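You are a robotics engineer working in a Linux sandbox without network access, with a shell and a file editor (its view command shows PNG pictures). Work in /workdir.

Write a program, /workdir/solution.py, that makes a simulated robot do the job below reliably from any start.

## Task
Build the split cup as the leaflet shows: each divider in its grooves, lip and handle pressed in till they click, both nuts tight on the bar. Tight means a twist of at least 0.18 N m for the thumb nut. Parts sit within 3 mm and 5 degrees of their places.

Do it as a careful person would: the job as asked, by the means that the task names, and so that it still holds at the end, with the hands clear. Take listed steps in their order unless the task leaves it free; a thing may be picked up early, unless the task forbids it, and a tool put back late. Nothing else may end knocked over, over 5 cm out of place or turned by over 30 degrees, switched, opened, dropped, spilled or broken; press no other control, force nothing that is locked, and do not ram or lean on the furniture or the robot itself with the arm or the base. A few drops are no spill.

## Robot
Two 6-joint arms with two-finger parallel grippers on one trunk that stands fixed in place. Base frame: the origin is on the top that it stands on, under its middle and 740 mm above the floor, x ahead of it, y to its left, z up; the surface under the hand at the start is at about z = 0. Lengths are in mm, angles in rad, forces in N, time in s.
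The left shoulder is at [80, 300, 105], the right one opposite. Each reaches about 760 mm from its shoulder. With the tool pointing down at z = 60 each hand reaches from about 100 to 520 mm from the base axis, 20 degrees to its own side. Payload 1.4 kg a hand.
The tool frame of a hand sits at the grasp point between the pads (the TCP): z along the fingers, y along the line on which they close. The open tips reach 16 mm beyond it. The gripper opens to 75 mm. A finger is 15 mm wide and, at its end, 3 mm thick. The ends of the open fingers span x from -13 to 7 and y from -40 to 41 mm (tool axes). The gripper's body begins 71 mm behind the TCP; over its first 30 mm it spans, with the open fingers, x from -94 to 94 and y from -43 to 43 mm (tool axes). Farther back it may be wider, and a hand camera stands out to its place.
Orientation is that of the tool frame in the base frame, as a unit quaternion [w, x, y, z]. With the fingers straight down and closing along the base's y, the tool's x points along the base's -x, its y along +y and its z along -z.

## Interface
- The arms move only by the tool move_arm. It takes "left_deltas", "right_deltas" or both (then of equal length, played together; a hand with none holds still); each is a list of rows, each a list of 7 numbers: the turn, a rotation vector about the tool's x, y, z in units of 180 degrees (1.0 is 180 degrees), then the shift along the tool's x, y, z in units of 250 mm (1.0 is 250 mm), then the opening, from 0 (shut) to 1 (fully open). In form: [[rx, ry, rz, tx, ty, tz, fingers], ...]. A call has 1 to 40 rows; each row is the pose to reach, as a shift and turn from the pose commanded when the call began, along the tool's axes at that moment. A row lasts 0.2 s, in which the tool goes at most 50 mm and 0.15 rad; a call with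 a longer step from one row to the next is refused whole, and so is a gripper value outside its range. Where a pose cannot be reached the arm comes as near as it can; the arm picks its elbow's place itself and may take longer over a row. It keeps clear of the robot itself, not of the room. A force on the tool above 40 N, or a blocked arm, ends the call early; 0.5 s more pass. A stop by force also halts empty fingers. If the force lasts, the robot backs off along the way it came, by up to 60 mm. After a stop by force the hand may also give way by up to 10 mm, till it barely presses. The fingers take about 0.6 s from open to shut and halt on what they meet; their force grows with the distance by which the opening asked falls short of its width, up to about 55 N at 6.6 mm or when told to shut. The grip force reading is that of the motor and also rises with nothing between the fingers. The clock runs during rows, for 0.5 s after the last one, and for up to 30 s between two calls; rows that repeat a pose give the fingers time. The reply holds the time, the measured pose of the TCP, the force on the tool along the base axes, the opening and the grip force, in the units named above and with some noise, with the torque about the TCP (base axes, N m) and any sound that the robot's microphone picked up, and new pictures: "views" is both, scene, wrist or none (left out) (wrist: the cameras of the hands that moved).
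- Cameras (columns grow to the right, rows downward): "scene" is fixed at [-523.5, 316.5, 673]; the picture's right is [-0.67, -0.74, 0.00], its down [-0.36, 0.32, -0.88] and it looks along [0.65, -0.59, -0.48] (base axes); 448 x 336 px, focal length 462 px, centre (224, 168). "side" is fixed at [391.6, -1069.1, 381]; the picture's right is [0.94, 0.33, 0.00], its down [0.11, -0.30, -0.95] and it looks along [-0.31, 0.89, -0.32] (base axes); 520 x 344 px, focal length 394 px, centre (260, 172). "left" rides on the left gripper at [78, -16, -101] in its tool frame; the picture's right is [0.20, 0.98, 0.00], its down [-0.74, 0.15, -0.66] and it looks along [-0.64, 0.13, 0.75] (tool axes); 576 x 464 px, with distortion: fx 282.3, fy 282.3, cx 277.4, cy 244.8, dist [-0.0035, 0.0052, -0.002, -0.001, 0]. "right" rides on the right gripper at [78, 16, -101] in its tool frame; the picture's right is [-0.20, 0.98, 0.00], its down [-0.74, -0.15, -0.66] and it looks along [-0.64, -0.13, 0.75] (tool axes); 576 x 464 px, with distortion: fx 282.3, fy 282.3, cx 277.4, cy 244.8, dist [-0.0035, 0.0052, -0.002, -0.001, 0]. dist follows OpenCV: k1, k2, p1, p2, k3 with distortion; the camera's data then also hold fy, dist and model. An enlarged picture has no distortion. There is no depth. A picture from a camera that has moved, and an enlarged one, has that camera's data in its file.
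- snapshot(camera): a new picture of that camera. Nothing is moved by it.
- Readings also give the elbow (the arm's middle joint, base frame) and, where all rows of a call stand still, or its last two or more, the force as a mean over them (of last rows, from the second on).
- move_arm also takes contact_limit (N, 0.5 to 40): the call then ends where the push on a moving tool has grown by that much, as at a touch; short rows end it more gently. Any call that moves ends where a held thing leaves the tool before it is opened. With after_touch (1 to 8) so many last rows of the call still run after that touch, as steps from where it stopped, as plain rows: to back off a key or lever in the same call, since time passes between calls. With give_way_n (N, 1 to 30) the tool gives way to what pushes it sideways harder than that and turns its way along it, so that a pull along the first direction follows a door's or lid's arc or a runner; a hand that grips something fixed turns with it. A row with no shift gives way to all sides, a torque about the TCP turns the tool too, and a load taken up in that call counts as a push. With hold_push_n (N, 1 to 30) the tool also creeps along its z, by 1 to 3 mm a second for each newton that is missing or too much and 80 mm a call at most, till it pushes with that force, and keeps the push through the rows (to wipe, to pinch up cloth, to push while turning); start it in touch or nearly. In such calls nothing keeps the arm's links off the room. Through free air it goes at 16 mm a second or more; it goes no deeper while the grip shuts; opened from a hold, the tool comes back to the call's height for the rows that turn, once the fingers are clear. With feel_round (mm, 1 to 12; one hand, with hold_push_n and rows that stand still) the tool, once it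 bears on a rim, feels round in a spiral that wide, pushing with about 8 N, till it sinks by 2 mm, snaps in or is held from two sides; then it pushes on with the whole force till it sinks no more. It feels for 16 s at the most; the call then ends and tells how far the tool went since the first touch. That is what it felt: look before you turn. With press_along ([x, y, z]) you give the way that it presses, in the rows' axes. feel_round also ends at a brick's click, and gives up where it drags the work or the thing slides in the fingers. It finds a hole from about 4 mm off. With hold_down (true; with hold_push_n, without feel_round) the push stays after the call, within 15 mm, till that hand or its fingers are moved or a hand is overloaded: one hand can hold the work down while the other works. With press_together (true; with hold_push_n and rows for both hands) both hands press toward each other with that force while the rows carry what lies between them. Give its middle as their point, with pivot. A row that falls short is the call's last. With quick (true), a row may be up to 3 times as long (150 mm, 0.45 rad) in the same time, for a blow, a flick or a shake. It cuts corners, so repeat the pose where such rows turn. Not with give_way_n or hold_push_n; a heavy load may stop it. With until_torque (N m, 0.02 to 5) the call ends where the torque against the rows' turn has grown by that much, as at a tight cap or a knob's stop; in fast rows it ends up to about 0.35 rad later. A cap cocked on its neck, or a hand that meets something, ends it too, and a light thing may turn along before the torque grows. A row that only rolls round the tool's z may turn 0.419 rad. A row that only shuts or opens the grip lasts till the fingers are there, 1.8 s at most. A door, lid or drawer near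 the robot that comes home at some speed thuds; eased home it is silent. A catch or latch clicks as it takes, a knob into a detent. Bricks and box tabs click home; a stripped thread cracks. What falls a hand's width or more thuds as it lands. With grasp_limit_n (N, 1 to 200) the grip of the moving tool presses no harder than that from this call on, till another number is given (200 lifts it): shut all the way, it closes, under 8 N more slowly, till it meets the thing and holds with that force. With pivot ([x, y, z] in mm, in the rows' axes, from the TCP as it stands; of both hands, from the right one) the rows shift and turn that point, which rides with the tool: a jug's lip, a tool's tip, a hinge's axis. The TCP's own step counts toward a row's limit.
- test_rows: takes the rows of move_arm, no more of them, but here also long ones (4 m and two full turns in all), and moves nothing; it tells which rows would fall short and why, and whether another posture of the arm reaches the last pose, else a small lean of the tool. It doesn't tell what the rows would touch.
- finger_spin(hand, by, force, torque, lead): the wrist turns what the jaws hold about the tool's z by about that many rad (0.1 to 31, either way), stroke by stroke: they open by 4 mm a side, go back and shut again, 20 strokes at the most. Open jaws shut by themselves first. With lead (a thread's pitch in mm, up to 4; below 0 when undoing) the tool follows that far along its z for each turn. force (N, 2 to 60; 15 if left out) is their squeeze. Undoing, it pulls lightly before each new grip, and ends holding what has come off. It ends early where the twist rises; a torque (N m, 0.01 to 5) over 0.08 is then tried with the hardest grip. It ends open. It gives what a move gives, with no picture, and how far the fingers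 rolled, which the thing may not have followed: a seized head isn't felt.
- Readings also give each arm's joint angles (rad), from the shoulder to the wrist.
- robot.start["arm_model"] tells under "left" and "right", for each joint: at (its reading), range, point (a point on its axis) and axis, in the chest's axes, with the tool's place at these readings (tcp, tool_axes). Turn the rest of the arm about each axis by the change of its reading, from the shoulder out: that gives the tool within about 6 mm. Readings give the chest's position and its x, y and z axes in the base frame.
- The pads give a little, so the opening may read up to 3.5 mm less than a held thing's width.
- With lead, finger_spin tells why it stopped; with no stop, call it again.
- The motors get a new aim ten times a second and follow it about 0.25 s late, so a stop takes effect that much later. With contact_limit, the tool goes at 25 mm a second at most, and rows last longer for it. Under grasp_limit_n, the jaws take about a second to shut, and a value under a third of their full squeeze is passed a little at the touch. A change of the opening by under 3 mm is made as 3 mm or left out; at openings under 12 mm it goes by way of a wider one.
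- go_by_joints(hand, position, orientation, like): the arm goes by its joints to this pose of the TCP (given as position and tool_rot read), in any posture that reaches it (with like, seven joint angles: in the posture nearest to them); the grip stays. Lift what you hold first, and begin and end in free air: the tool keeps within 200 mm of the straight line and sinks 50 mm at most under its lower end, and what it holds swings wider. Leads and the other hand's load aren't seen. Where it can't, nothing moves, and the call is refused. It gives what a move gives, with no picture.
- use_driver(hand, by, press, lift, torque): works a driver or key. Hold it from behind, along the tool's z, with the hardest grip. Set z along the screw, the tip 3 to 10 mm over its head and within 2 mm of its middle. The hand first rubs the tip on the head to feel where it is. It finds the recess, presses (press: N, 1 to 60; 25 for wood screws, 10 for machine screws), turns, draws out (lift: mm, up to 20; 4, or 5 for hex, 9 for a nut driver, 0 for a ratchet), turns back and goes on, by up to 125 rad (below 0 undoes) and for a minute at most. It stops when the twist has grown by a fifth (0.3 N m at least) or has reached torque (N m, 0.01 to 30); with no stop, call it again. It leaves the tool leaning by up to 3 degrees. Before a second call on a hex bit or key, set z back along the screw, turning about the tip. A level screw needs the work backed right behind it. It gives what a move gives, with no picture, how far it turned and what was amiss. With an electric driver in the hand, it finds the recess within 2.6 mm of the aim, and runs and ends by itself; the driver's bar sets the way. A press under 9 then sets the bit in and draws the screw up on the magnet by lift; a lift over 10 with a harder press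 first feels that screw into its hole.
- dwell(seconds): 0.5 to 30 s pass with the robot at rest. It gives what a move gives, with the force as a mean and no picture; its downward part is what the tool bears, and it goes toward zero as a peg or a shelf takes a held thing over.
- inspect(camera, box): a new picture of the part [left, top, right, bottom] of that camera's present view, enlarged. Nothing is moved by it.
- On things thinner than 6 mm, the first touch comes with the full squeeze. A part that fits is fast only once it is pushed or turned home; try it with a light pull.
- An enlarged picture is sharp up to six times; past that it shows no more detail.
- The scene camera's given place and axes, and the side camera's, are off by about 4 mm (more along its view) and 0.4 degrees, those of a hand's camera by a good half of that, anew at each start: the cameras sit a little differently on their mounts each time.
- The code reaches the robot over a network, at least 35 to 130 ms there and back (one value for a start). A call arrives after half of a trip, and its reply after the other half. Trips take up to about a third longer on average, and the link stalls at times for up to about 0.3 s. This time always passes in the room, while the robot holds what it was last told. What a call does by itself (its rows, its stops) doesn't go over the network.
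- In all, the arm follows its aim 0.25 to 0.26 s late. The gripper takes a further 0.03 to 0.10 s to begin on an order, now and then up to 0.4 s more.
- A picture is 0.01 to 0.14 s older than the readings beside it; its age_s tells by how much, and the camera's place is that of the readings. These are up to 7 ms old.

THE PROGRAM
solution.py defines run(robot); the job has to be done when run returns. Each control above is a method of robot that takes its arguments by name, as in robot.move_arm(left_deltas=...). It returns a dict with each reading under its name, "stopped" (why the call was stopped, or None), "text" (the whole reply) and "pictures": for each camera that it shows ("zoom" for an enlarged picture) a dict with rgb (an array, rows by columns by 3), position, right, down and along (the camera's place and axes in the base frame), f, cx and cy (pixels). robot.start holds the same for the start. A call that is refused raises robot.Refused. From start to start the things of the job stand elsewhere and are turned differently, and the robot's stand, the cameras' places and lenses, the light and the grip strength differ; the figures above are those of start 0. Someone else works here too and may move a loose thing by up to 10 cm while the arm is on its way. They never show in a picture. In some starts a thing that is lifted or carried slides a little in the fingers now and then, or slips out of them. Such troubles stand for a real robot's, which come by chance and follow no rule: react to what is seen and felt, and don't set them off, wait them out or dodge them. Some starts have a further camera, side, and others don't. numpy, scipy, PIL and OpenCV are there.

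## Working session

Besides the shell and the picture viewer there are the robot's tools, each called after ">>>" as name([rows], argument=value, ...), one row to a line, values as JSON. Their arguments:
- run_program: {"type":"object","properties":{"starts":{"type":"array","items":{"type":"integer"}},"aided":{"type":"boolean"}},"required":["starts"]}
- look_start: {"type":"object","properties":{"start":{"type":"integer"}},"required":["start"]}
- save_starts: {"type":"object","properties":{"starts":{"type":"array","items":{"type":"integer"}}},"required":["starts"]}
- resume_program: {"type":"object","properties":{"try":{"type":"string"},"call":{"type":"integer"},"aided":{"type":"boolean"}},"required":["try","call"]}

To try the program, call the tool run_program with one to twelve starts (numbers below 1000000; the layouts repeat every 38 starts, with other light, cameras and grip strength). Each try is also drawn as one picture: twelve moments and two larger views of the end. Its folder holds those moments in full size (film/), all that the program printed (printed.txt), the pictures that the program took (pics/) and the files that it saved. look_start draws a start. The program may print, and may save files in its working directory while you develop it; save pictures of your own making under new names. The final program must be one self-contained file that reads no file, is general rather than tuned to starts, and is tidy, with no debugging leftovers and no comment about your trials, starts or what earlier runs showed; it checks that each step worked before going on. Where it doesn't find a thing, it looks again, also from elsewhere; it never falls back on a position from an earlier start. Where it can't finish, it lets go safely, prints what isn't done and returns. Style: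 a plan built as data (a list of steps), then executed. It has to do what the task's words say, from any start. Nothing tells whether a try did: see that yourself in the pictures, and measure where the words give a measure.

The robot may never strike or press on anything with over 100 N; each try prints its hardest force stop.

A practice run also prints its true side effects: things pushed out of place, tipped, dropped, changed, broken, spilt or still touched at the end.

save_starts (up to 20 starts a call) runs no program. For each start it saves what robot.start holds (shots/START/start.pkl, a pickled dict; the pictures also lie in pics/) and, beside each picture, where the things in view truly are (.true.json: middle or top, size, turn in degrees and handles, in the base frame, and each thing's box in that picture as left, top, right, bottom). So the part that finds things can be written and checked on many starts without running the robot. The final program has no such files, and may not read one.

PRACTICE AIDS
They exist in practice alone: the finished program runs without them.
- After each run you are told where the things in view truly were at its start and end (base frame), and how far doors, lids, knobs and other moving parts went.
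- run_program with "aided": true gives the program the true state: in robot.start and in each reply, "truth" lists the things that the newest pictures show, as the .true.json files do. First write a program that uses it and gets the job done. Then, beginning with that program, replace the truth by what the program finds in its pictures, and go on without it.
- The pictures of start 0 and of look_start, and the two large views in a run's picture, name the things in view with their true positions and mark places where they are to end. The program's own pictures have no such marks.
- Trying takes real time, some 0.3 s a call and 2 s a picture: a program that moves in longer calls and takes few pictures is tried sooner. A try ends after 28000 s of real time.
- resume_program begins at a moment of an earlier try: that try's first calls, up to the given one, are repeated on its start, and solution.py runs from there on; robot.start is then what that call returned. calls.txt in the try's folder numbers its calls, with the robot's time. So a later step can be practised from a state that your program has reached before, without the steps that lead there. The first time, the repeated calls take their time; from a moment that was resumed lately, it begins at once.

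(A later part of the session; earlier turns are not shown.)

```bash
cd /workdir; cat > /tmp/t.py <<'E'
import json,glob,os,pickle
import numpy as np
for s in range(38):
    if not os.path.exists(f'shots/{s}'): continue
    th={}
    for c in ['scene','side','right','left']:
        f=f'shots/{s}/pics/000_{c}.true.json'
        if os.path.exists(f):
            for t in json.load(open(f))['things']:
                th[(t['name'],tuple(t.get('centre',t.get('top'))))]=t
    d=pickle.load(open(f'shots/{s}/start.pkl','rb'))
    print('==',s,d['left_position'],d['right_position'],list(d['pictures']), d['pictures']['scene']['position'],d['pictures']['side']['position'] if 'side' in d['pictures'] else None)
    print('  ',' | '.join(f"{k[0][:3]+k[0].split()[-1][:3]} {k[1][0]:.0f},{k[1][1]:.0f},{k[1][2]:.0f} y{t['yaw']:.0f}" for k,t in th.items()))
E
python3 /tmp/t.py
```

```text
== 0 [400.1, 296.2, 108.3] [158.0, -536.3, 118.8] ['scene', 'right', 'left', 'side'] [-523.5  316.5  673. ] [  391.6 -1069.1   381. ]
   nardiv 254,-425,47 y-90 | meddiv 374,-425,47 y-90 | widdiv 336,-425,47 y-90 | meddiv 216,-425,47 y-90 | nardiv 294,-425,47 y-90 | clabar 220,-52,6 y-98 | thunut 132,-516,8 y-109 | thunut 386,-560,8 y-121 | cuphan 231,50,42 y-90 | poulip 301,48,39 y-90 | scrscr 278,-630,61 y-90 | scrscr 338,-630,61 y-90 | beabea 253,-730,45 y-90 | flasti 235,505,109 y180 | drigla 218,505,50 y-90 | padpad 363,-730,83 y-90
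== 1 [397.7, 296.0, 123.7] [158.6, -538.3, 120.8] ['scene', 'right', 'left', 'side'] [-174.8  415.6  862.7] [  504.4 -1065.5   424.7]
   nardiv 254,-425,47 y-90 | meddiv 374,-425,47 y-90 | widdiv 336,-425,47 y-90 | meddiv 216,-425,47 y-90 | nardiv 294,-425,47 y-90 | clabar 273,-68,6 y-98 | thunut 230,-545,8 y-63 | thunut 159,-443,8 y-104 | cuphan 231,50,42 y-90 | poulip 301,48,39 y-90 | scrscr 278,-630,61 y-90 | scrscr 338,-630,61 y-90 | beabea 253,-730,45 y-90 | flasti 235,505,109 y180 | drigla 218,505,50 y-90 | padpad 363,-730,83 y-90
== 2 [398.1, 296.2, 112.3] [186.1, -628.6, 115.6] ['scene', 'right', 'left', 'side'] [-339.8  356.4  764.8] [-1126.    800.8   581.8]
   nardiv 254,-425,47 y-90 | meddiv 374,-425,47 y-90 | widdiv 336,-425,47 y-90 | meddiv 216,-425,47 y-90 | nardiv 294,-425,47 y-90 | clabar 184,-57,6 y-100 | thunut 186,-512,8 y-70 | cuphan 231,50,42 y-90 | poulip 301,48,39 y-90 | scrscr 278,-630,61 y-90 | beabea 253,-730,45 y-90 | scrscr 338,-630,61 y-90 | padpad 363,-730,83 y-90 | flasti 235,505,109 y180 | drigla 218,505,50 y-90 | mixsta 278,-910,77 y-90
== 3 [398.0, 296.2, 118.3] [160.3, -541.8, 124.7] ['scene', 'right', 'left', 'side'] [375.1 447.  916.8] [  -59.1 -1361.4   507.4]
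   nardiv 254,-425,47 y-90 | meddiv 374,-425,47 y-90 | widdiv 336,-425,47 y-90 | meddiv 216,-425,47 y-90 | nardiv 294,-425,47 y-90 | clabar 235,-59,6 y-97 | thunut 147,-431,8 y-104 | thunut 375,-551,8 y-73 | cuphan 231,50,42 y-90 | poulip 301,48,39 y-90 | scrscr 278,-630,61 y-90 | scrscr 338,-630,61 y-90 | beabea 253,-730,45 y-90 | flasti 235,505,109 y180 | padpad 363,-730,83 y-90 | drigla 218,505,50 y-90
== 4 [399.1, 296.0, 108.7] [188.9, -626.6, 115.5] ['scene', 'right', 'left', 'side'] [-205.5  455.8  782.8] [  610.8 -1015.5   373.4]
   nardiv 254,-425,47 y-90 | meddiv 374,-425,47 y-90 | widdiv 336,-425,47 y-90 | meddiv 216,-425,47 y-90 | nardiv 294,-425,47 y-90 | clabar 226,-36,6 y-107 | thunut 165,-425,8 y-82 | thunut 158,-521,8 y-109 | cuphan 231,50,42 y-90 | poulip 301,48,39 y-90 | scrscr 278,-630,61 y-90 | beabea 253,-730,45 y-90 | scrscr 338,-630,61 y-90 | padpad 363,-730,83 y-90 | flasti 235,505,109 y180 | drigla 218,505,50 y-90
== 5 [397.5, 296.6, 119.1] [161.3, -542.3, 125.1] ['scene', 'right', 'left', 'side'] [-268.8  452.9  686.9] [  392.9 -1321.2   640.3]
   nardiv 254,-425,47 y-90 | meddiv 374,-425,47 y-90 | widdiv 336,-425,47 y-90 | meddiv 216,-425,47 y-90 | nardiv 294,-425,47 y-90 | clabar 353,-47,6 y-87 | thunut 338,-548,8 y-55 | thunut 220,-518,8 y-123 | cuphan 231,50,42 y-90 | poulip 301,48,39 y-90 | scrscr 278,-630,61 y-90 | scrscr 338,-630,61 y-90 | beabea 253,-730,45 y-90 | flasti 235,505,109 y180 | padpad 363,-730,83 y-90 | drigla 218,505,50 y-90
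== 6 [398.2, 296.4, 114.3] [186.4, -627.0, 122.2] ['scene', 'right', 'left', 'side'] [475.3 440.  887.9] [-384.5  518.7  530.5]
   nardiv 254,-425,47 y-90 | meddiv 374,-425,47 y-90 | widdiv 336,-425,47 y-90 | meddiv 216,-425,47 y-90 | nardiv 294,-425,47 y-90 | clabar 275,-71,6 y-92 | thunut 165,-425,8 y-87 | thunut 144,-501,8 y-67 | cuphan 231,50,42 y-90 | poulip 301,48,39 y-90 | scrscr 278,-630,61 y-90 | beabea 253,-730,45 y-90 | scrscr 338,-630,61 y-90 | padpad 363,-730,83 y-90 | mixsta 278,-910,77 y-90 | lealea 447,690,133 y-90
== 7 [395.9, 296.3, 109.8] [188.7, -626.4, 107.8] ['scene', 'right', 'left', 'side'] [127.2 412.9 971.4] [-928.4  985.3  842.9]
   nardiv 254,-425,47 y-90 | meddiv 374,-425,47 y-90 | widdiv 336,-425,47 y-90 | meddiv 216,-425,47 y-90 | nardiv 294,-425,47 y-90 | clabar 322,-67,6 y-78 | thunut 127,-483,8 y-55 | thunut 247,-521,8 y-101 | cuphan 231,50,42 y-90 | poulip 301,48,39 y-90 | scrscr 274,-630,61 y-90 | beabea 253,-730,45 y-90 | scrscr 338,-630,61 y-90 | padpad 363,-730,83 y-90 | flasti 235,505,109 y180 | drigla 218,505,50 y-90
== 8 [397.9, 296.6, 112.1] [187.1, -627.7, 117.3] ['scene', 'right', 'left', 'side'] [310.  420.5 950. ] [-849.7 1025.4  846.6]
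   nardiv 254,-425,47 y-90 | meddiv 374,-425,47 y-90 | widdiv 336,-425,47 y-90 | meddiv 216,-425,47 y-90 | nardiv 294,-425,47 y-90 | clabar 318,-79,6 y-90 | thunut 172,-569,8 y-95 | thunut 305,-540,8 y-114 | cuphan 231,50,42 y-90 | poulip 301,48,39 y-90 | scrscr 278,-630,61 y-90 | beabea 253,-730,45 y-90 | scrscr 338,-630,61 y-90 | padpad 363,-730,83 y-90 | flasti 235,505,109 y180 | drigla 218,505,50 y-90
== 9 [397.9, 296.0, 111.9] [186.7, -627.3, 116.3] ['scene', 'right', 'left', 'side'] [-274.2  500.6  660.3] [-413.  -791.8  530.8]
   nardiv 254,-425,47 y-90 | meddiv 374,-425,47 y-90 | widdiv 336,-425,47 y-90 | meddiv 216,-425,47 y-90 | nardiv 294,-425,47 y-90 | clabar 188,-69,6 y-94 | thunut 203,-568,8 y-99 | thunut 338,-518,8 y-68 | cuphan 231,50,42 y-90 | poulip 301,48,39 y-90 | scrscr 278,-630,61 y-89 | beabea 253,-730,45 y-90 | scrscr 338,-630,61 y-90 | padpad 363,-730,83 y-90 | mixsta 278,-910,77 y-90 | lealea 447,690,133 y-90
== 10 [392.8, 296.3, 114.1] [187.4, -625.8, 116.8] ['scene', 'right', 'left', 'side'] [-445.6 -737.2 1182.3] [-377.8 -847.4  545.2]
   nardiv 254,-425,47 y-90 | meddiv 374,-425,47 y-90 | widdiv 336,-425,47 y-90 | meddiv 216,-425,47 y-90 | nardiv 294,-425,47 y-90 | clabar 276,-54,6 y-114 | thunut 131,-538,8 y-62 | thunut 356,-547,8 y-58 | cuphan 231,50,42 y-90 | poulip 301,48,39 y-90 | scrscr 278,-630,61 y-90 | beabea 253,-730,45 y-90 | scrscr 338,-630,61 y-90 | padpad 363,-730,83 y-90 | drigla 218,505,50 y-90 | mixsta 278,-910,77 y-90
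== 11 [397.4, 295.9, 112.1] [188.9, -622.5, 118.5] ['scene', 'right', 'left', 'side'] [-554.8  541.7 1061.5] [-1459.2  1306.4   575.8]
   nardiv 254,-425,47 y-90 | meddiv 374,-425,47 y-90 | widdiv 336,-425,47 y-90 | meddiv 216,-425,47 y-90 | nardiv 294,-425,47 y-90 | clabar 305,-37,6 y-87 | thunut 129,-546,8 y-86 | thunut 232,-565,8 y-85 | cuphan 231,50,42 y-90 | poulip 301,48,39 y-90 | scrscr 278,-630,61 y-90 | beabea 253,-730,45 y-90 | scrscr 338,-630,61 y-90 | padpad 363,-730,83 y-90 | flasti 235,505,109 y180 | drigla 218,505,50 y-90
== 12 [396.9, 295.7, 111.7] [189.1, -626.4, 115.1] ['scene', 'right', 'left', 'side'] [-498.5 1023.3 1211.1] [-421.  -864.4  426. ]
   nardiv 254,-425,47 y-90 | meddiv 374,-425,47 y-90 | widdiv 336,-425,47 y-90 | meddiv 216,-425,47 y-90 | nardiv 294,-425,47 y-90 | clabar 255,-57,6 y-109 | thunut 140,-538,8 y-128 | thunut 240,-567,8 y-106 | cuphan 231,50,42 y-90 | poulip 301,48,39 y-90 | scrscr 278,-630,61 y-90 | beabea 253,-730,45 y-90 | scrscr 338,-630,61 y-90 | padpad 363,-730,83 y-90 | flasti 235,505,109 y180 | drigla 218,505,50 y-90
== 13 [397.0, 296.7, 108.5] [189.3, -628.1, 120.0] ['scene', 'right', 'left', 'side'] [-242.9  457.8  809.9] [259.6 782.8 384.2]
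   nardiv 254,-425,47 y-90 | meddiv 374,-425,47 y-90 | widdiv 336,-425,47 y-90 | meddiv 216,-425,47 y-90 | nardiv 294,-425,47 y-90 | clabar 207,-66,6 y-75 | thunut 159,-463,8 y-103 | thunut 317,-557,8 y-103 | cuphan 231,50,42 y-90 | poulip 301,48,39 y-90 | scrscr 278,-630,61 y-90 | scrscr 338,-630,61 y-90 | beabea 253,-730,45 y-90 | padpad 363,-730,83 y-90 | flasti 235,505,109 y180 | mixsta 278,-910,77 y-90
== 15 [396.7, 296.2, 119.1] [161.4, -541.6, 123.9] ['scene', 'right', 'left', 'side'] [-524.9  501.6 1110.7] [-484.2  561.3  335.8]
   nardiv 254,-425,47 y-90 | meddiv 374,-425,47 y-90 | widdiv 336,-425,47 y-90 | meddiv 216,-425,47 y-90 | nardiv 294,-425,47 y-90 | clabar 278,-76,6 y-101 | thunut 88,-492,8 y-71 | thunut 207,-549,8 y-86 | cuphan 231,50,42 y-90 | poulip 301,48,39 y-90 | scrscr 278,-630,61 y-90 | scrscr 338,-630,61 y-90 | beabea 253,-730,45 y-90 | spocap 153,435,11 y-90 | spospo 78,450,26 y-90 | splcup 295,-196,59 y-90
== 16 [392.9, 296.1, 110.1] [186.8, -625.2, 107.8] ['scene', 'right', 'left', 'side'] [-346.6 -978.4 1070.2] [280.6 781.1 357.6]
   nardiv 254,-425,47 y-90 | meddiv 374,-425,47 y-90 | widdiv 336,-425,47 y-90 | meddiv 216,-425,47 y-90 | nardiv 294,-425,47 y-90 | clabar 276,-67,6 y-107 | thunut 121,-519,8 y-110 | thunut 173,-519,8 y-81 | cuphan 231,50,42 y-90 | poulip 301,48,39 y-90 | scrscr 282,-630,61 y-90 | beabea 253,-730,45 y-90 | scrscr 338,-630,61 y-90 | padpad 363,-730,83 y-90 | flasti 235,505,109 y180 | mixsta 278,-910,77 y-90
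== 17 [395.9, 296.6, 112.0] [185.9, -626.5, 117.2] ['scene', 'right', 'left', 'side'] [-156.3  332.5  944.9] [-378.  -906.5  428. ]
   nardiv 254,-425,47 y-90 | meddiv 374,-425,47 y-90 | widdiv 336,-425,47 y-90 | meddiv 216,-425,47 y-90 | nardiv 294,-425,47 y-90 | clabar 250,-41,6 y-105 | thunut 104,-500,8 y-111 | thunut 194,-528,8 y-74 | cuphan 231,50,42 y-90 | poulip 301,48,39 y-90 | scrscr 278,-630,61 y-90 | beabea 253,-730,45 y-90 | scrscr 338,-630,61 y-90 | padpad 363,-730,83 y-90 | flasti 235,505,109 y180 | drigla 218,505,50 y-90
== 18 [396.3, 296.5, 125.0] [157.8, -536.3, 121.2] ['scene', 'right', 'left', 'side'] [455.1 370.  949.2] [-1177.7   646.3   803.8]
   nardiv 254,-425,47 y-90 | meddiv 374,-425,47 y-90 | widdiv 336,-425,47 y-90 | meddiv 216,-425,47 y-90 | nardiv 294,-425,47 y-90 | clabar 182,-46,6 y-116 | thunut 159,-470,8 y-116 | thunut 164,-527,8 y-100 | cuphan 231,50,42 y-90 | poulip 301,48,39 y-90 | scrscr 278,-630,61 y-90 | scrscr 338,-630,61 y-90 | beabea 253,-730,45 y-90 | flasti 235,505,109 y180 | padpad 363,-730,83 y-90 | drigla 218,505,50 y-90
== 19 [398.5, 296.8, 117.1] [159.9, -542.6, 123.8] ['scene', 'right', 'left', 'side'] [-135.7  511.   735.6] [ 621.3 -924.   513.1]
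   nardiv 254,-425,47 y-90 | meddiv 374,-425,47 y-90 | widdiv 336,-425,47 y-90 | meddiv 216,-425,47 y-90 | nardiv 294,-425,47 y-90 | clabar 199,-33,6 y-96 | thunut 347,-555,8 y-97 | thunut 158,-451,8 y-114 | cuphan 231,50,42 y-90 | poulip 301,48,39 y-90 | scrscr 278,-630,61 y-90 | scrscr 338,-630,61 y-90 | beabea 253,-730,45 y-90 | flasti 235,505,109 y180 | drigla 218,505,50 y-90 | padpad 363,-730,83 y-90
== 20 [396.4, 295.8, 103.8] [185.0, -626.7, 118.1] ['scene', 'right', 'left', 'side'] [-94.4 359.3 936.3] [-531.1  776.7  723.3]
   nardiv 254,-425,47 y-90 | meddiv 374,-425,47 y-90 | widdiv 336,-425,47 y-90 | meddiv 216,-425,47 y-90 | nardiv 294,-425,47 y-90 | clabar 319,-76,6 y-104 | thunut 181,-529,8 y-124 | thunut 175,-470,8 y-62 | cuphan 231,50,42 y-90 | poulip 301,48,39 y-90 | scrscr 282,-630,61 y-90 | scrscr 338,-630,61 y-90 | beabea 253,-730,45 y-90 | padpad 363,-730,83 y-90 | flasti 235,505,109 y180 | drigla 218,505,50 y-90
== 21 [302.3, 241.2, 120.7] [159.6, -542.4, 125.2] ['scene', 'right', 'left', 'side'] [  702.2 -1125.2  1102.5] [-1373.4  -653.4   475.9]
   nardiv 409,-404,47 y-45 | meddiv 494,-319,47 y-45 | widdiv 467,-346,47 y-45 | meddiv 383,-431,47 y-45 | nardiv 438,-375,47 y-45 | clabar 156,-161,6 y-36 | thunut 319,-506,8 y-12 | thunut 492,-509,8 y-8 | cuphan 58,-84,42 y-45 | poulip 108,-36,39 y-45 | lealea 409,1,133 y-30 | splcup 277,-213,59 y-45 | scrscr 571,-532,61 y-45
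== 22 [397.3, 295.9, 117.4] [158.9, -542.3, 124.1] ['scene', 'right', 'left', 'side'] [-226.5  491.5  766.3] [-420.  -822.8  404. ]
   nardiv 254,-425,47 y-90 | meddiv 374,-425,47 y-90 | widdiv 336,-425,47 y-90 | meddiv 216,-425,47 y-90 | nardiv 294,-425,47 y-90 | clabar 268,-78,6 y-84 | thunut 163,-519,8 y-108 | thunut 283,-541,8 y-59 | cuphan 231,50,42 y-90 | poulip 301,48,39 y-90 | scrscr 278,-630,61 y-90 | scrscr 338,-630,61 y-90 | beabea 253,-730,45 y-90 | padpad 363,-730,83 y-90 | splcup 295,-196,59 y-90 | mixsta 278,-910,77 y-90
== 23 [399.7, 296.6, 107.8] [190.6, -625.3, 118.6] ['scene', 'right', 'left', 'side'] [-695.7  776.9 1317.1] [-512.5  382.   555.9]
   nardiv 254,-425,47 y-90 | meddiv 374,-425,47 y-90 | widdiv 336,-425,47 y-90 | meddiv 216,-425,47 y-90 | nardiv 294,-425,47 y-90 | clabar 257,-45,6 y-83 | thunut 115,-504,8 y-128 | cuphan 231,50,42 y-90 | poulip 301,48,39 y-90 | scrscr 278,-630,61 y-90 | beabea 253,-730,45 y-90 | scrscr 338,-630,61 y-90 | padpad 363,-730,83 y-90 | flasti 235,505,109 y180 | drigla 218,505,50 y-90 | spocap 153,435,11 y-90
== 24 [397.4, 296.1, 111.7] [190.8, -624.3, 119.9] ['scene', 'right', 'left', 'side'] [-34.9 444.  842.2] [310.2 741.6 428.6]
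   nardiv 254,-425,47 y-90 | meddiv 374,-425,47 y-90 | widdiv 336,-425,47 y-90 | meddiv 216,-425,47 y-90 | nardiv 294,-425,47 y-90 | clabar 304,-70,6 y-76 | thunut 338,-523,8 y-106 | thunut 154,-539,8 y-52 | cuphan 231,50,42 y-90 | poulip 301,48,39 y-90 | scrscr 282,-630,61 y-90 | beabea 253,-730,45 y-90 | scrscr 338,-630,61 y-90 | padpad 363,-730,83 y-90 | flasti 235,505,109 y180 | mixsta 278,-910,77 y-90
== 25 [398.9, 296.6, 111.6] [186.7, -627.6, 117.0] ['scene', 'right', 'left', 'side'] [-123.8  422.1  849.5] [-347.   925.4  592.3]
   nardiv 254,-425,47 y-90 | meddiv 374,-425,47 y-90 | widdiv 336,-425,47 y-90 | meddiv 216,-425,47 y-90 | nardiv 294,-425,47 y-90 | clabar 292,-77,6 y-104 | thunut 331,-532,8 y-88 | thunut 246,-553,8 y-63 | cuphan 231,50,42 y-90 | poulip 301,48,39 y-90 | scrscr 278,-630,61 y-90 | beabea 253,-730,45 y-90 | scrscr 338,-630,61 y-90 | padpad 363,-730,83 y-90 | flasti 235,505,109 y180 | drigla 218,505,50 y-90
== 26 [397.5, 296.0, 112.1] [185.7, -628.4, 115.3] ['scene', 'right', 'left', 'side'] [-237.1  404.2  827.4] [ 387.  1088.3  514.6]
   nardiv 254,-425,47 y-90 | meddiv 374,-425,47 y-90 | widdiv 336,-425,47 y-90 | meddiv 216,-425,47 y-90 | nardiv 294,-425,47 y-90 | clabar 159,-91,6 y-91 | thunut 155,-424,8 y-61 | thunut 293,-561,8 y-69 | cuphan 231,50,42 y-90 | poulip 301,48,39 y-90 | scrscr 278,-630,61 y-90 | beabea 253,-730,45 y-90 | scrscr 338,-630,61 y-90 | padpad 363,-730,83 y-90 | flasti 235,505,109 y180 | drigla 218,505,50 y-90
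== 27 [399.6, 296.2, 101.3] [191.1, -623.9, 118.8] ['scene', 'right', 'left', 'side'] [ -70.   702.6 1133.4] [-322.  -920.4  444.5]
   nardiv 254,-425,47 y-90 | meddiv 374,-425,47 y-90 | widdiv 336,-425,47 y-90 | meddiv 216,-425,47 y-90 | nardiv 294,-425,47 y-90 | clabar 232,-66,6 y-100 | thunut 178,-570,8 y-122 | thunut 342,-561,8 y-125 | cuphan 231,50,42 y-90 | poulip 301,48,39 y-90 | scrscr 282,-630,61 y-90 | beabea 253,-730,45 y-90 | scrscr 338,-630,61 y-90 | padpad 363,-730,83 y-90 | flasti 235,505,109 y180 | drigla 218,505,50 y-90
== 28 [397.7, 296.2, 112.1] [190.4, -625.3, 121.1] ['scene', 'right', 'left', 'side'] [-165.1  552.1  685.4] [417.6 732.5 434.9]
   nardiv 254,-425,47 y-90 | meddiv 374,-425,47 y-90 | widdiv 336,-425,47 y-90 | meddiv 216,-425,47 y-90 | nardiv 294,-425,47 y-90 | clabar 314,-41,6 y-91 | thunut 209,-540,8 y-96 | thunut 334,-559,8 y-74 | cuphan 231,50,42 y-90 | poulip 301,48,39 y-90 | scrscr 282,-630,61 y-90 | beabea 253,-730,45 y-90 | scrscr 338,-630,61 y-90 | padpad 363,-730,83 y-90 | mixsta 278,-910,77 y-90 | lealea 447,690,133 y-90
== 29 [397.9, 295.2, 110.0] [188.4, -626.8, 110.1] ['scene', 'right', 'left', 'side'] [-59.7 398.8 909.9] [-310.8 -917.5  412.1]
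   nardiv 254,-425,47 y-90 | meddiv 374,-425,47 y-90 | widdiv 336,-425,47 y-90 | meddiv 216,-425,47 y-90 | nardiv 294,-425,47 y-90 | clabar 266,-37,6 y-84 | thunut 213,-572,8 y-118 | thunut 332,-539,8 y-92 | cuphan 231,50,42 y-90 | poulip 301,48,39 y-90 | scrscr 278,-630,61 y-90 | beabea 253,-730,45 y-90 | scrscr 338,-630,61 y-90 | padpad 363,-730,83 y-90 | flasti 235,505,109 y180 | drigla 218,505,50 y-90
== 30 [398.0, 296.5, 108.5] [190.0, -627.6, 118.0] ['scene', 'right', 'left', 'side'] [ 26.5 406.6 956. ] [ -647.7 -1064.6   646.2]
   nardiv 254,-425,47 y-90 | meddiv 374,-425,47 y-90 | widdiv 336,-425,47 y-90 | meddiv 216,-425,47 y-90 | nardiv 294,-425,47 y-90 | clabar 374,-23,6 y-76 | thunut 119,-482,8 y-58 | thunut 220,-528,8 y-62 | cuphan 231,50,42 y-90 | poulip 301,48,39 y-90 | scrscr 278,-630,61 y-90 | scrscr 338,-630,61 y-90 | beabea 253,-730,45 y-90 | padpad 363,-730,83 y-90 | mixsta 278,-910,77 y-90 | spospo 78,450,26 y-90
== 31 [397.0, 296.0, 111.9] [181.9, -624.6, 118.7] ['scene', 'right', 'left', 'side'] [-88.7 505.4 809.7] [  475.9 -1423.7   387.6]
   nardiv 254,-425,47 y-90 | meddiv 374,-425,47 y-90 | widdiv 336,-425,47 y-90 | meddiv 216,-425,47 y-90 | nardiv 294,-425,47 y-90 | clabar 327,-40,6 y-97 | thunut 167,-490,8 y-86 | thunut 255,-525,8 y-110 | cuphan 231,50,42 y-90 | poulip 301,48,39 y-90 | scrscr 278,-630,61 y-90 | beabea 253,-730,45 y-90 | scrscr 334,-630,61 y-90 | padpad 363,-730,83 y-90 | flasti 235,505,109 y180 | drigla 218,505,50 y-90
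== 32 [397.3, 296.3, 111.8] [187.3, -628.8, 117.5] ['scene', 'right', 'left', 'side'] [ 78.3 465.7 909.5] [-755.3 -922.1  677.9]
   nardiv 254,-425,47 y-90 | meddiv 374,-425,47 y-90 | widdiv 336,-425,47 y-90 | meddiv 216,-425,47 y-90 | nardiv 294,-425,47 y-90 | clabar 342,-63,6 y-75 | thunut 159,-540,8 y-81 | thunut 378,-538,8 y-101 | cuphan 231,50,42 y-90 | poulip 301,48,39 y-90 | scrscr 278,-630,61 y-90 | beabea 253,-730,45 y-90 | scrscr 338,-630,61 y-90 | padpad 363,-730,83 y-90 | mixsta 278,-910,77 y-90 | spospo 78,450,26 y-90
== 33 [398.3, 295.6, 111.6] [190.6, -624.6, 118.7] ['scene', 'right', 'left', 'side'] [ -3.9 454.6 913.7] [ -632.5 -1132.3   560.8]
   nardiv 254,-425,47 y-90 | meddiv 374,-425,47 y-90 | widdiv 336,-425,47 y-90 | meddiv 216,-425,47 y-90 | nardiv 294,-425,47 y-90 | clabar 269,-35,6 y-72 | thunut 133,-447,8 y-112 | thunut 386,-551,8 y-89 | cuphan 231,50,42 y-90 | poulip 301,48,39 y-90 | scrscr 282,-630,61 y-90 | beabea 253,-730,45 y-90 | scrscr 338,-630,61 y-90 | padpad 363,-730,83 y-90 | mixsta 278,-910,77 y-90 | spospo 78,450,26 y-90
== 34 [391.8, 296.3, 114.2] [191.0, -626.3, 117.5] ['scene', 'right', 'left', 'side'] [-81.1 327.2 968.5] [ 346.5 1087.2  538. ]
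   nardiv 254,-425,47 y-90 | meddiv 374,-425,47 y-90 | widdiv 336,-425,47 y-90 | meddiv 216,-425,47 y-90 | nardiv 294,-425,47 y-90 | clabar 292,-62,6 y-66 | thunut 189,-535,8 y-57 | thunut 383,-559,8 y-90 | cuphan 231,50,42 y-90 | poulip 301,48,39 y-90 | scrscr 278,-630,61 y-89 | beabea 253,-730,45 y-90 | scrscr 338,-630,61 y-90 | padpad 363,-730,83 y-90 | flasti 235,505,109 y180 | mixsta 278,-910,77 y-90
== 35 [398.3, 296.3, 111.8] [185.1, -627.2, 117.7] ['scene', 'right', 'left', 'side'] [-243.1  480.   732.7] [ -603.4 -1123.2   549.8]
   nardiv 254,-425,47 y-90 | meddiv 374,-425,47 y-90 | widdiv 336,-425,47 y-90 | meddiv 216,-425,47 y-90 | nardiv 294,-425,47 y-90 | clabar 214,-77,6 y-100 | thunut 191,-511,8 y-79 | thunut 324,-532,8 y-119 | cuphan 231,50,42 y-90 | poulip 301,48,39 y-90 | scrscr 278,-630,61 y-90 | beabea 253,-730,45 y-90 | scrscr 338,-630,61 y-90 | padpad 363,-730,83 y-90 | mixsta 278,-910,77 y-90 | spospo 78,450,26 y-90
== 36 [397.9, 296.7, 100.7] [157.2, -541.7, 131.5] ['scene', 'right', 'left', 'side'] [-194.8  540.1  733.2] [  510.9 -1030.8   381.7]
   nardiv 254,-425,47 y-90 | meddiv 374,-425,47 y-90 | widdiv 336,-425,47 y-90 | meddiv 216,-425,47 y-90 | nardiv 294,-425,47 y-90 | clabar 349,-29,6 y-95 | thunut 201,-550,8 y-57 | thunut 159,-453,8 y-60 | cuphan 231,50,42 y-90 | poulip 301,48,39 y-90 | scrscr 278,-630,61 y-90 | scrscr 338,-630,61 y-90 | beabea 253,-730,45 y-90 | flasti 235,505,109 y180 | drigla 218,505,50 y-90 | spocap 153,435,11 y-90
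== 37 [397.8, 296.5, 119.4] [159.1, -541.5, 124.7] ['scene', 'right', 'left', 'side'] [ 43.1 399.7 972.3] [ 502.4 -981.8  529.6]
   nardiv 254,-425,47 y-90 | meddiv 374,-425,47 y-90 | widdiv 336,-425,47 y-90 | meddiv 216,-425,47 y-90 | nardiv 294,-425,47 y-90 | clabar 245,-53,6 y-105 | thunut 134,-536,8 y-81 | thunut 199,-559,8 y-86 | cuphan 231,50,42 y-90 | poulip 301,48,39 y-90 | scrscr 278,-630,61 y-90 | scrscr 338,-630,61 y-90 | beabea 253,-730,45 y-90 | flasti 235,505,109 y180 | padpad 363,-730,83 y-90 | drigla 218,505,50 y-90
```

```bash
cd /workdir; cat > /tmp/m.py <<'E'
import cv2,numpy as np,os
for cam in ['scene','side']:
    ims=[]
    for s in range(13):
        f=f'shots/{s}/pics/000_{cam}.png'
        if os.path.exists(f):
            im=cv2.resize(cv2.imread(f),(520,380)); cv2.putText(im,str(s),(5,20),0,0.7,(0,255,255),2); ims.append(im)
    ims=ims[:12]
    cv2.imwrite(f'pics/m_{cam}.png',np.vstack([np.hstack(ims[i:i+3]) for i in range(0,12,3)]))
E
python3 /tmp/m.py
```

```text
(no output)
```

View /workdir/pics/m_scene.png

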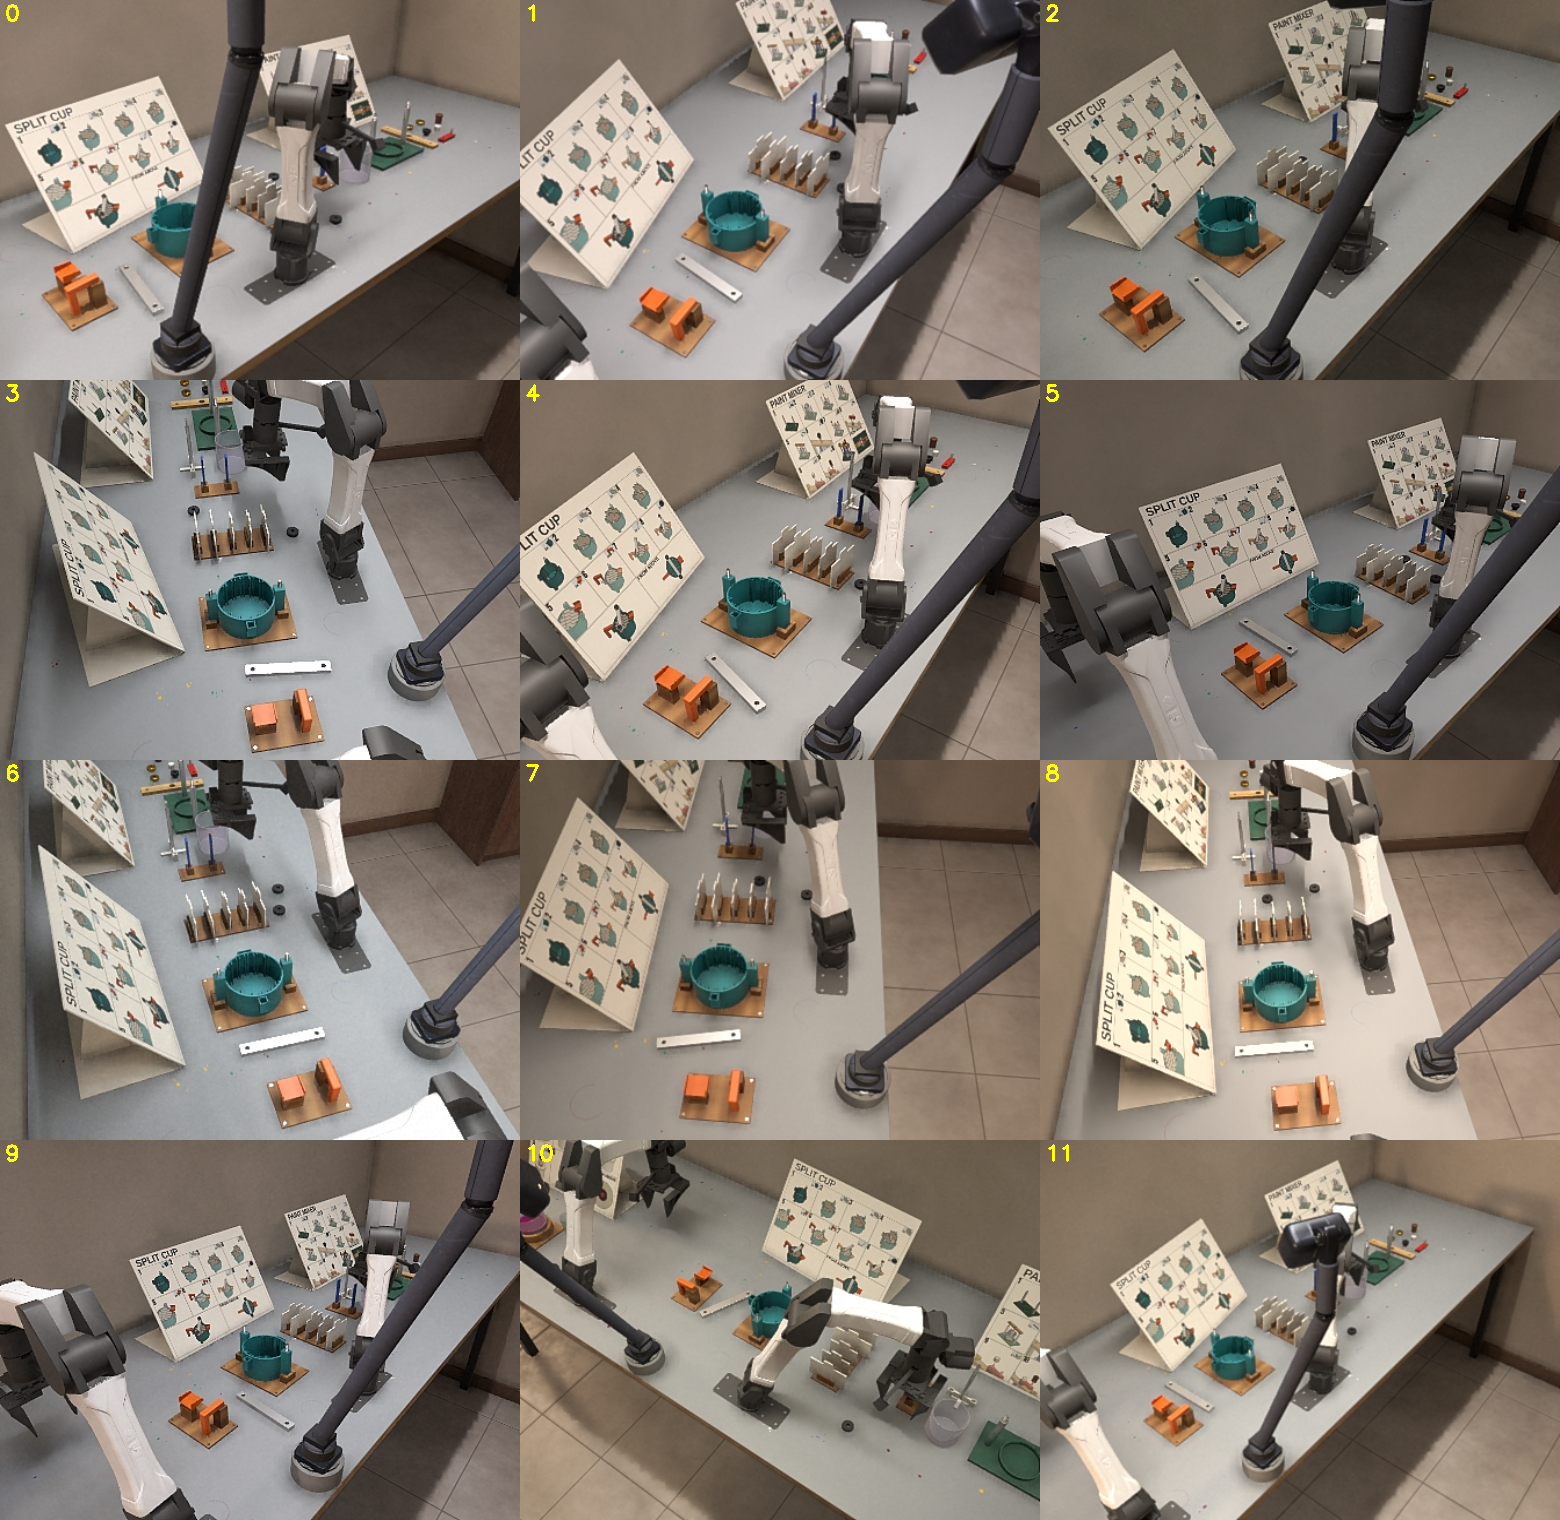

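```bash
cd /workdir; cat > /tmp/m.py <<'E'
import cv2,numpy as np,os
ims=[cv2.resize(cv2.imread(f'shots/21/pics/000_{cam}.png'),(780,580),interpolation=cv2.INTER_CUBIC) for cam in ['scene','side','left','right']]
cv2.imwrite(f'pics/m_21.png',np.vstack([np.hstack(ims[i:i+2]) for i in range(0,4,2)]))
E
python3 /tmp/m.py; python3 - <<'E'
import json,glob
seen=set()
for f in sorted(glob.glob('/workdir/shots/*/pics/*.true.json')):
    d=json.load(open(f))
    for k in d:
        if k not in ('time_s','things'): print(f,k,d[k])
    for t in d['things']:
        key=(t['name'],'/21/' in f)
        if key not in seen:
            seen.add(key); print(f.split('/')[3],t)
import pickle
print(pickle.load(open('/workdir/shots/21/start.pkl','rb'))['text'])
E
```

```text
0 {'name': 'narrow divider', 'centre': [254.0, -425.0, 47.0], 'size': [78.0, 2.0, 82.0], 'yaw': -90.0, 'tilt': 1, 'foot_top_z': [6.0, 88.0]}
0 {'name': 'medium divider', 'centre': [374.0, -425.0, 47.0], 'size': [103.0, 2.0, 82.0], 'yaw': -90.0, 'tilt': 1, 'foot_top_z': [6.0, 88.0]}
0 {'name': 'wide divider', 'centre': [336.0, -425.0, 47.0], 'size': [111.0, 2.0, 82.0], 'yaw': -90.0, 'tilt': 1, 'foot_top_z': [6.0, 88.0]}
0 {'name': 'clamp bar', 'centre': [220.0, -52.0, 6.0], 'size': [22.0, 166.0, 12.0], 'yaw': -98.0, 'tilt': 0, 'foot_top_z': [0.0, 12.0]}
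0 {'name': 'thumb nut', 'centre': [132.0, -516.0, 8.0], 'size': [30.0, 30.0, 15.0], 'yaw': -109.0, 'tilt': 0, 'foot_top_z': [0.0, 15.0]}
0 {'name': 'cup handle', 'centre': [231.0, 50.0, 42.0], 'size': [60.0, 16.0, 62.0], 'yaw': -90.0, 'tilt': 3, 'foot_top_z': [10.0, 75.0]}
0 {'name': 'pouring lip', 'centre': [301.0, 48.0, 39.0], 'size': [36.0, 41.0, 42.0], 'yaw': -90.0, 'tilt': 2, 'foot_top_z': [17.0, 61.0]}
0 {'name': 'scraper', 'centre': [278.0, -630.0, 61.0], 'size': [17.0, 5.0, 104.0], 'yaw': -90.0, 'tilt': 0, 'foot_top_z': [9.0, 113.0]}
0 {'name': 'beaker', 'centre': [253.0, -730.0, 45.0], 'size': [85.0, 85.0, 90.0], 'yaw': -90.0, 'tilt': 0, 'foot_top_z': [0.0, 90.0]}
0 {'name': 'flat stick', 'centre': [235.0, 505.0, 109.0], 'size': [200.0, 25.0, 2.0], 'yaw': 180.0, 'tilt': 76, 'foot_top_z': [12.0, 206.0]}
0 {'name': 'drip glass', 'centre': [218.0, 505.0, 50.0], 'size': [48.0, 48.0, 100.0], 'yaw': -90.0, 'tilt': 0, 'foot_top_z': [0.0, 100.0]}
0 {'name': 'paddle', 'centre': [363.0, -730.0, 83.0], 'size': [74.0, 68.0, 166.0], 'yaw': -90.0, 'tilt': 0, 'foot_top_z': [0.0, 166.0]}
10 {'name': 'mixer stand', 'centre': [278.0, -910.0, 77.0], 'size': [200.0, 125.0, 154.0], 'yaw': -90.0, 'tilt': 0, 'foot_top_z': [0.0, 154.0]}
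15 {'name': 'spout cap', 'centre': [153.0, 435.0, 11.0], 'size': [17.0, 17.0, 21.0], 'yaw': -90.0, 'tilt': 0, 'foot_top_z': [0.0, 21.0]}
15 {'name': 'spout', 'centre': [78.0, 450.0, 26.0], 'size': [41.0, 41.0, 51.0], 'yaw': -90.0, 'tilt': 0, 'foot_top_z': [0.0, 51.0]}
15 {'name': 'split cup', 'centre': [295.0, -196.0, 59.0], 'size': [145.0, 158.0, 107.0], 'yaw': -90.0, 'tilt': 0, 'foot_top_z': [6.0, 113.0]}
21 {'name': 'narrow divider', 'centre': [409.0, -404.0, 47.0], 'size': [78.0, 2.0, 82.0], 'yaw': -45.0, 'tilt': 1, 'foot_top_z': [6.0, 88.0]}
21 {'name': 'medium divider', 'centre': [494.0, -319.0, 47.0], 'size': [103.0, 2.0, 82.0], 'yaw': -45.0, 'tilt': 1, 'foot_top_z': [6.0, 88.0]}
21 {'name': 'wide divider', 'centre': [467.0, -346.0, 47.0], 'size': [111.0, 2.0, 82.0], 'yaw': -45.0, 'tilt': 1, 'foot_top_z': [6.0, 88.0]}
21 {'name': 'clamp bar', 'centre': [156.0, -161.0, 6.0], 'size': [22.0, 166.0, 12.0], 'yaw': -36.0, 'tilt': 0, 'foot_top_z': [0.0, 12.0]}
21 {'name': 'thumb nut', 'centre': [319.0, -506.0, 8.0], 'size': [30.0, 30.0, 15.0], 'yaw': -12.0, 'tilt': 0, 'foot_top_z': [0.0, 15.0]}
21 {'name': 'cup handle', 'centre': [58.0, -84.0, 42.0], 'size': [60.0, 16.0, 62.0], 'yaw': -45.0, 'tilt': 3, 'foot_top_z': [10.0, 75.0]}
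21 {'name': 'pouring lip', 'centre': [108.0, -36.0, 39.0], 'size': [36.0, 41.0, 42.0], 'yaw': -45.0, 'tilt': 2, 'foot_top_z': [17.0, 61.0]}
21 {'name': 'leaflet', 'centre': [409.0, 1.0, 133.0], 'size': [420.0, 193.0, 265.0], 'yaw': -30.0, 'tilt': 0, 'foot_top_z': [0.0, 265.0], 'box': [-35, -6, 203, 342]}
21 {'name': 'split cup', 'centre': [277.0, -213.0, 59.0], 'size': [145.0, 158.0, 107.0], 'yaw': -45.0, 'tilt': 0, 'foot_top_z': [6.0, 113.0]}
21 {'name': 'scraper', 'centre': [571.0, -532.0, 61.0], 'size': [17.0, 5.0, 104.0], 'yaw': -45.0, 'tilt': 0, 'foot_top_z': [9.0, 113.0]}
28 {'name': 'leaflet', 'centre': [447.0, 690.0, 133.0], 'size': [420.0, 193.0, 265.0], 'yaw': -90.0, 'tilt': 0, 'foot_top_z': [0.0, 265.0], 'box': [419, 142, 584, 405]}
time: 0.0
left_position: [302.3, 241.2, 120.7]
left_tool_rot: [0.001, 0.0, 1.0, -0.005]
left_wrist_force: [-0.1, -0.2, 0.2]
left_torque: [-0.04, 0.0, 0.02]
left_opening: 75.1
left_grip_force: 0.1
left_joint angles: [0.197, 0.072, 0.0, 1.768, 1.299, 1.56, 0.197]
left_elbow: [97.9, 292.0, 368.2]
right_position: [159.6, -542.4, 125.2]
right_tool_rot: [-0.001, 0.002, 1.0, -0.009]
right_wrist_force: [0.3, 0.6, 0.2]
right_torque: [-0.03, 0.01, -0.02]
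right_opening: 75.1
right_grip_force: 0.1
right_joint angles: [-1.03, 0.024, 0.0, 1.801, 1.302, 1.581, -1.025]
right_elbow: [74.1, -323.0, 368.9]
chest position: [-0.0, 0.1, 105.2]
chest axes: [[1.0, 0.0, 0.0], [0.0, 1.0, 0.0], [0.0, 0.0, 1.0]]
```

View /workdir/pics/m_21.png

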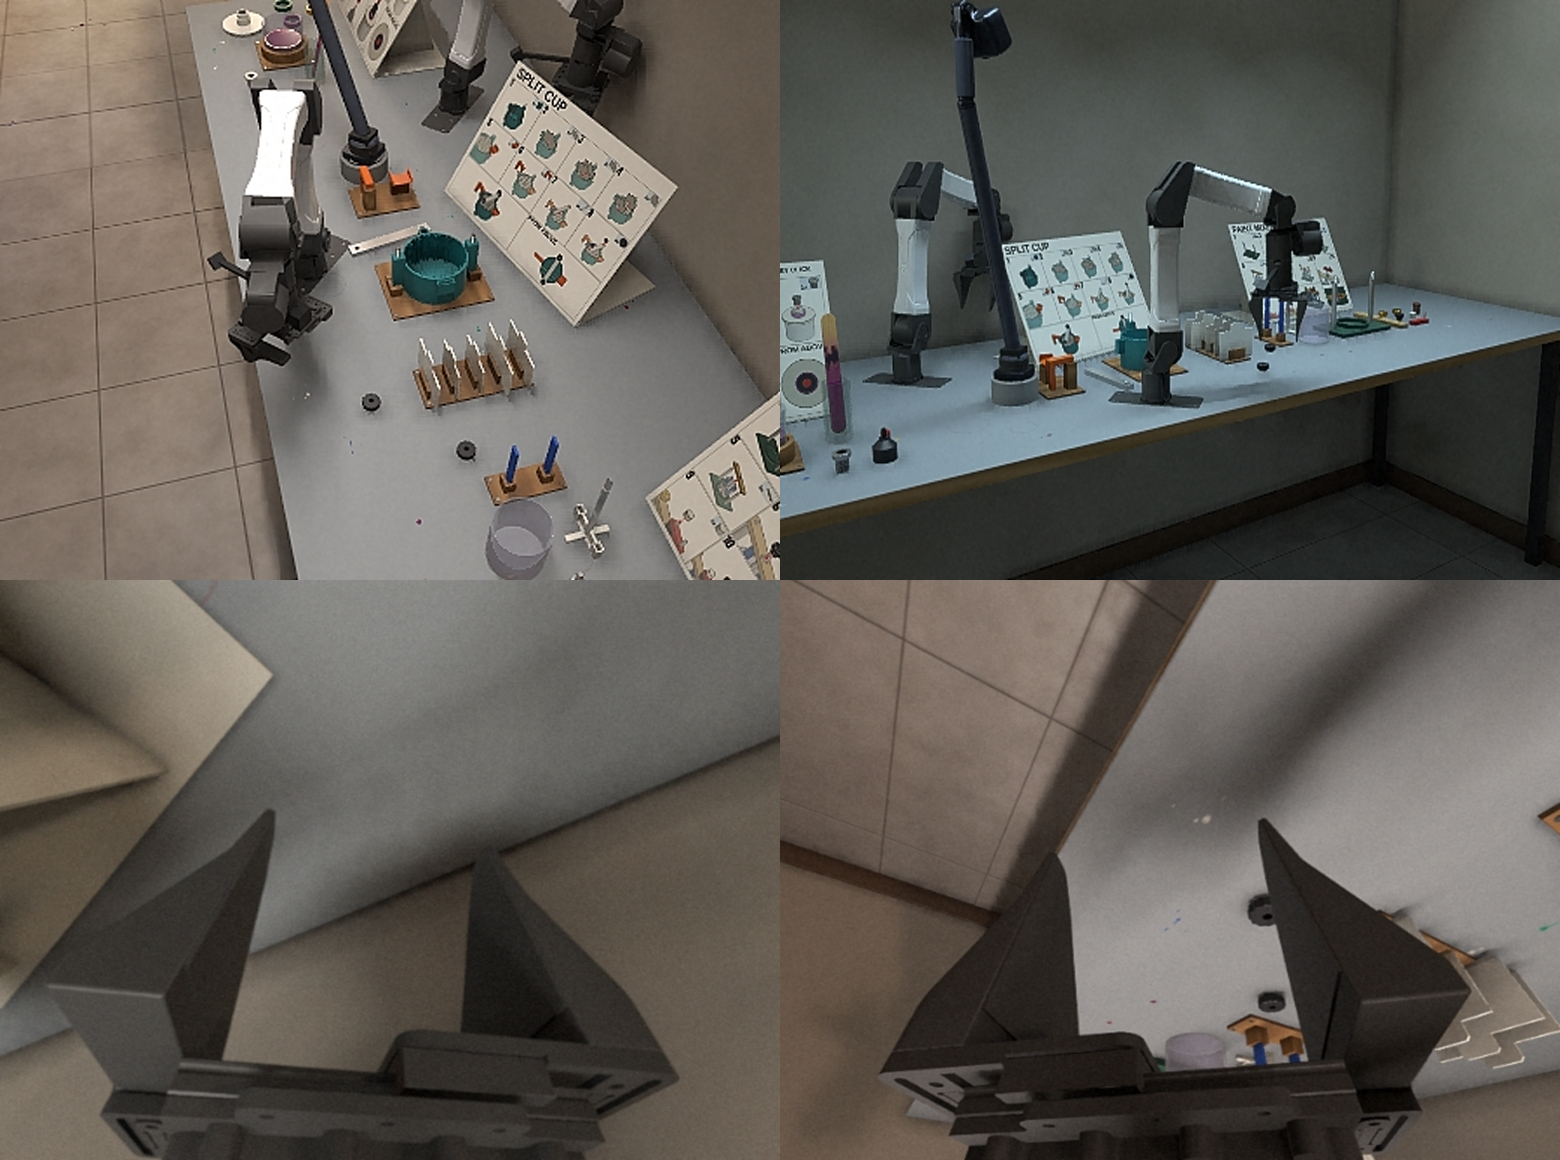

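```bash
cd /workdir; cat > solution.py <<'E'
import numpy as np
def run(robot):
    print([k for k in robot.start], [m for m in dir(robot) if not m.startswith('_')])
    print(robot.start.get('truth'))
    for box in [[80,65,250,225],[85,90,160,165],[150,70,230,150],[100,140,180,220],[160,115,240,195],[215,155,305,245],[260,130,345,210],[150,200,235,295]]:
        r=robot.inspect(camera='scene',box=box)
        print(r['text'], {k:(v if k!='rgb' else v.shape) for k,v in r['pictures']['zoom'].items()})
E
```

```text
(no output)
```

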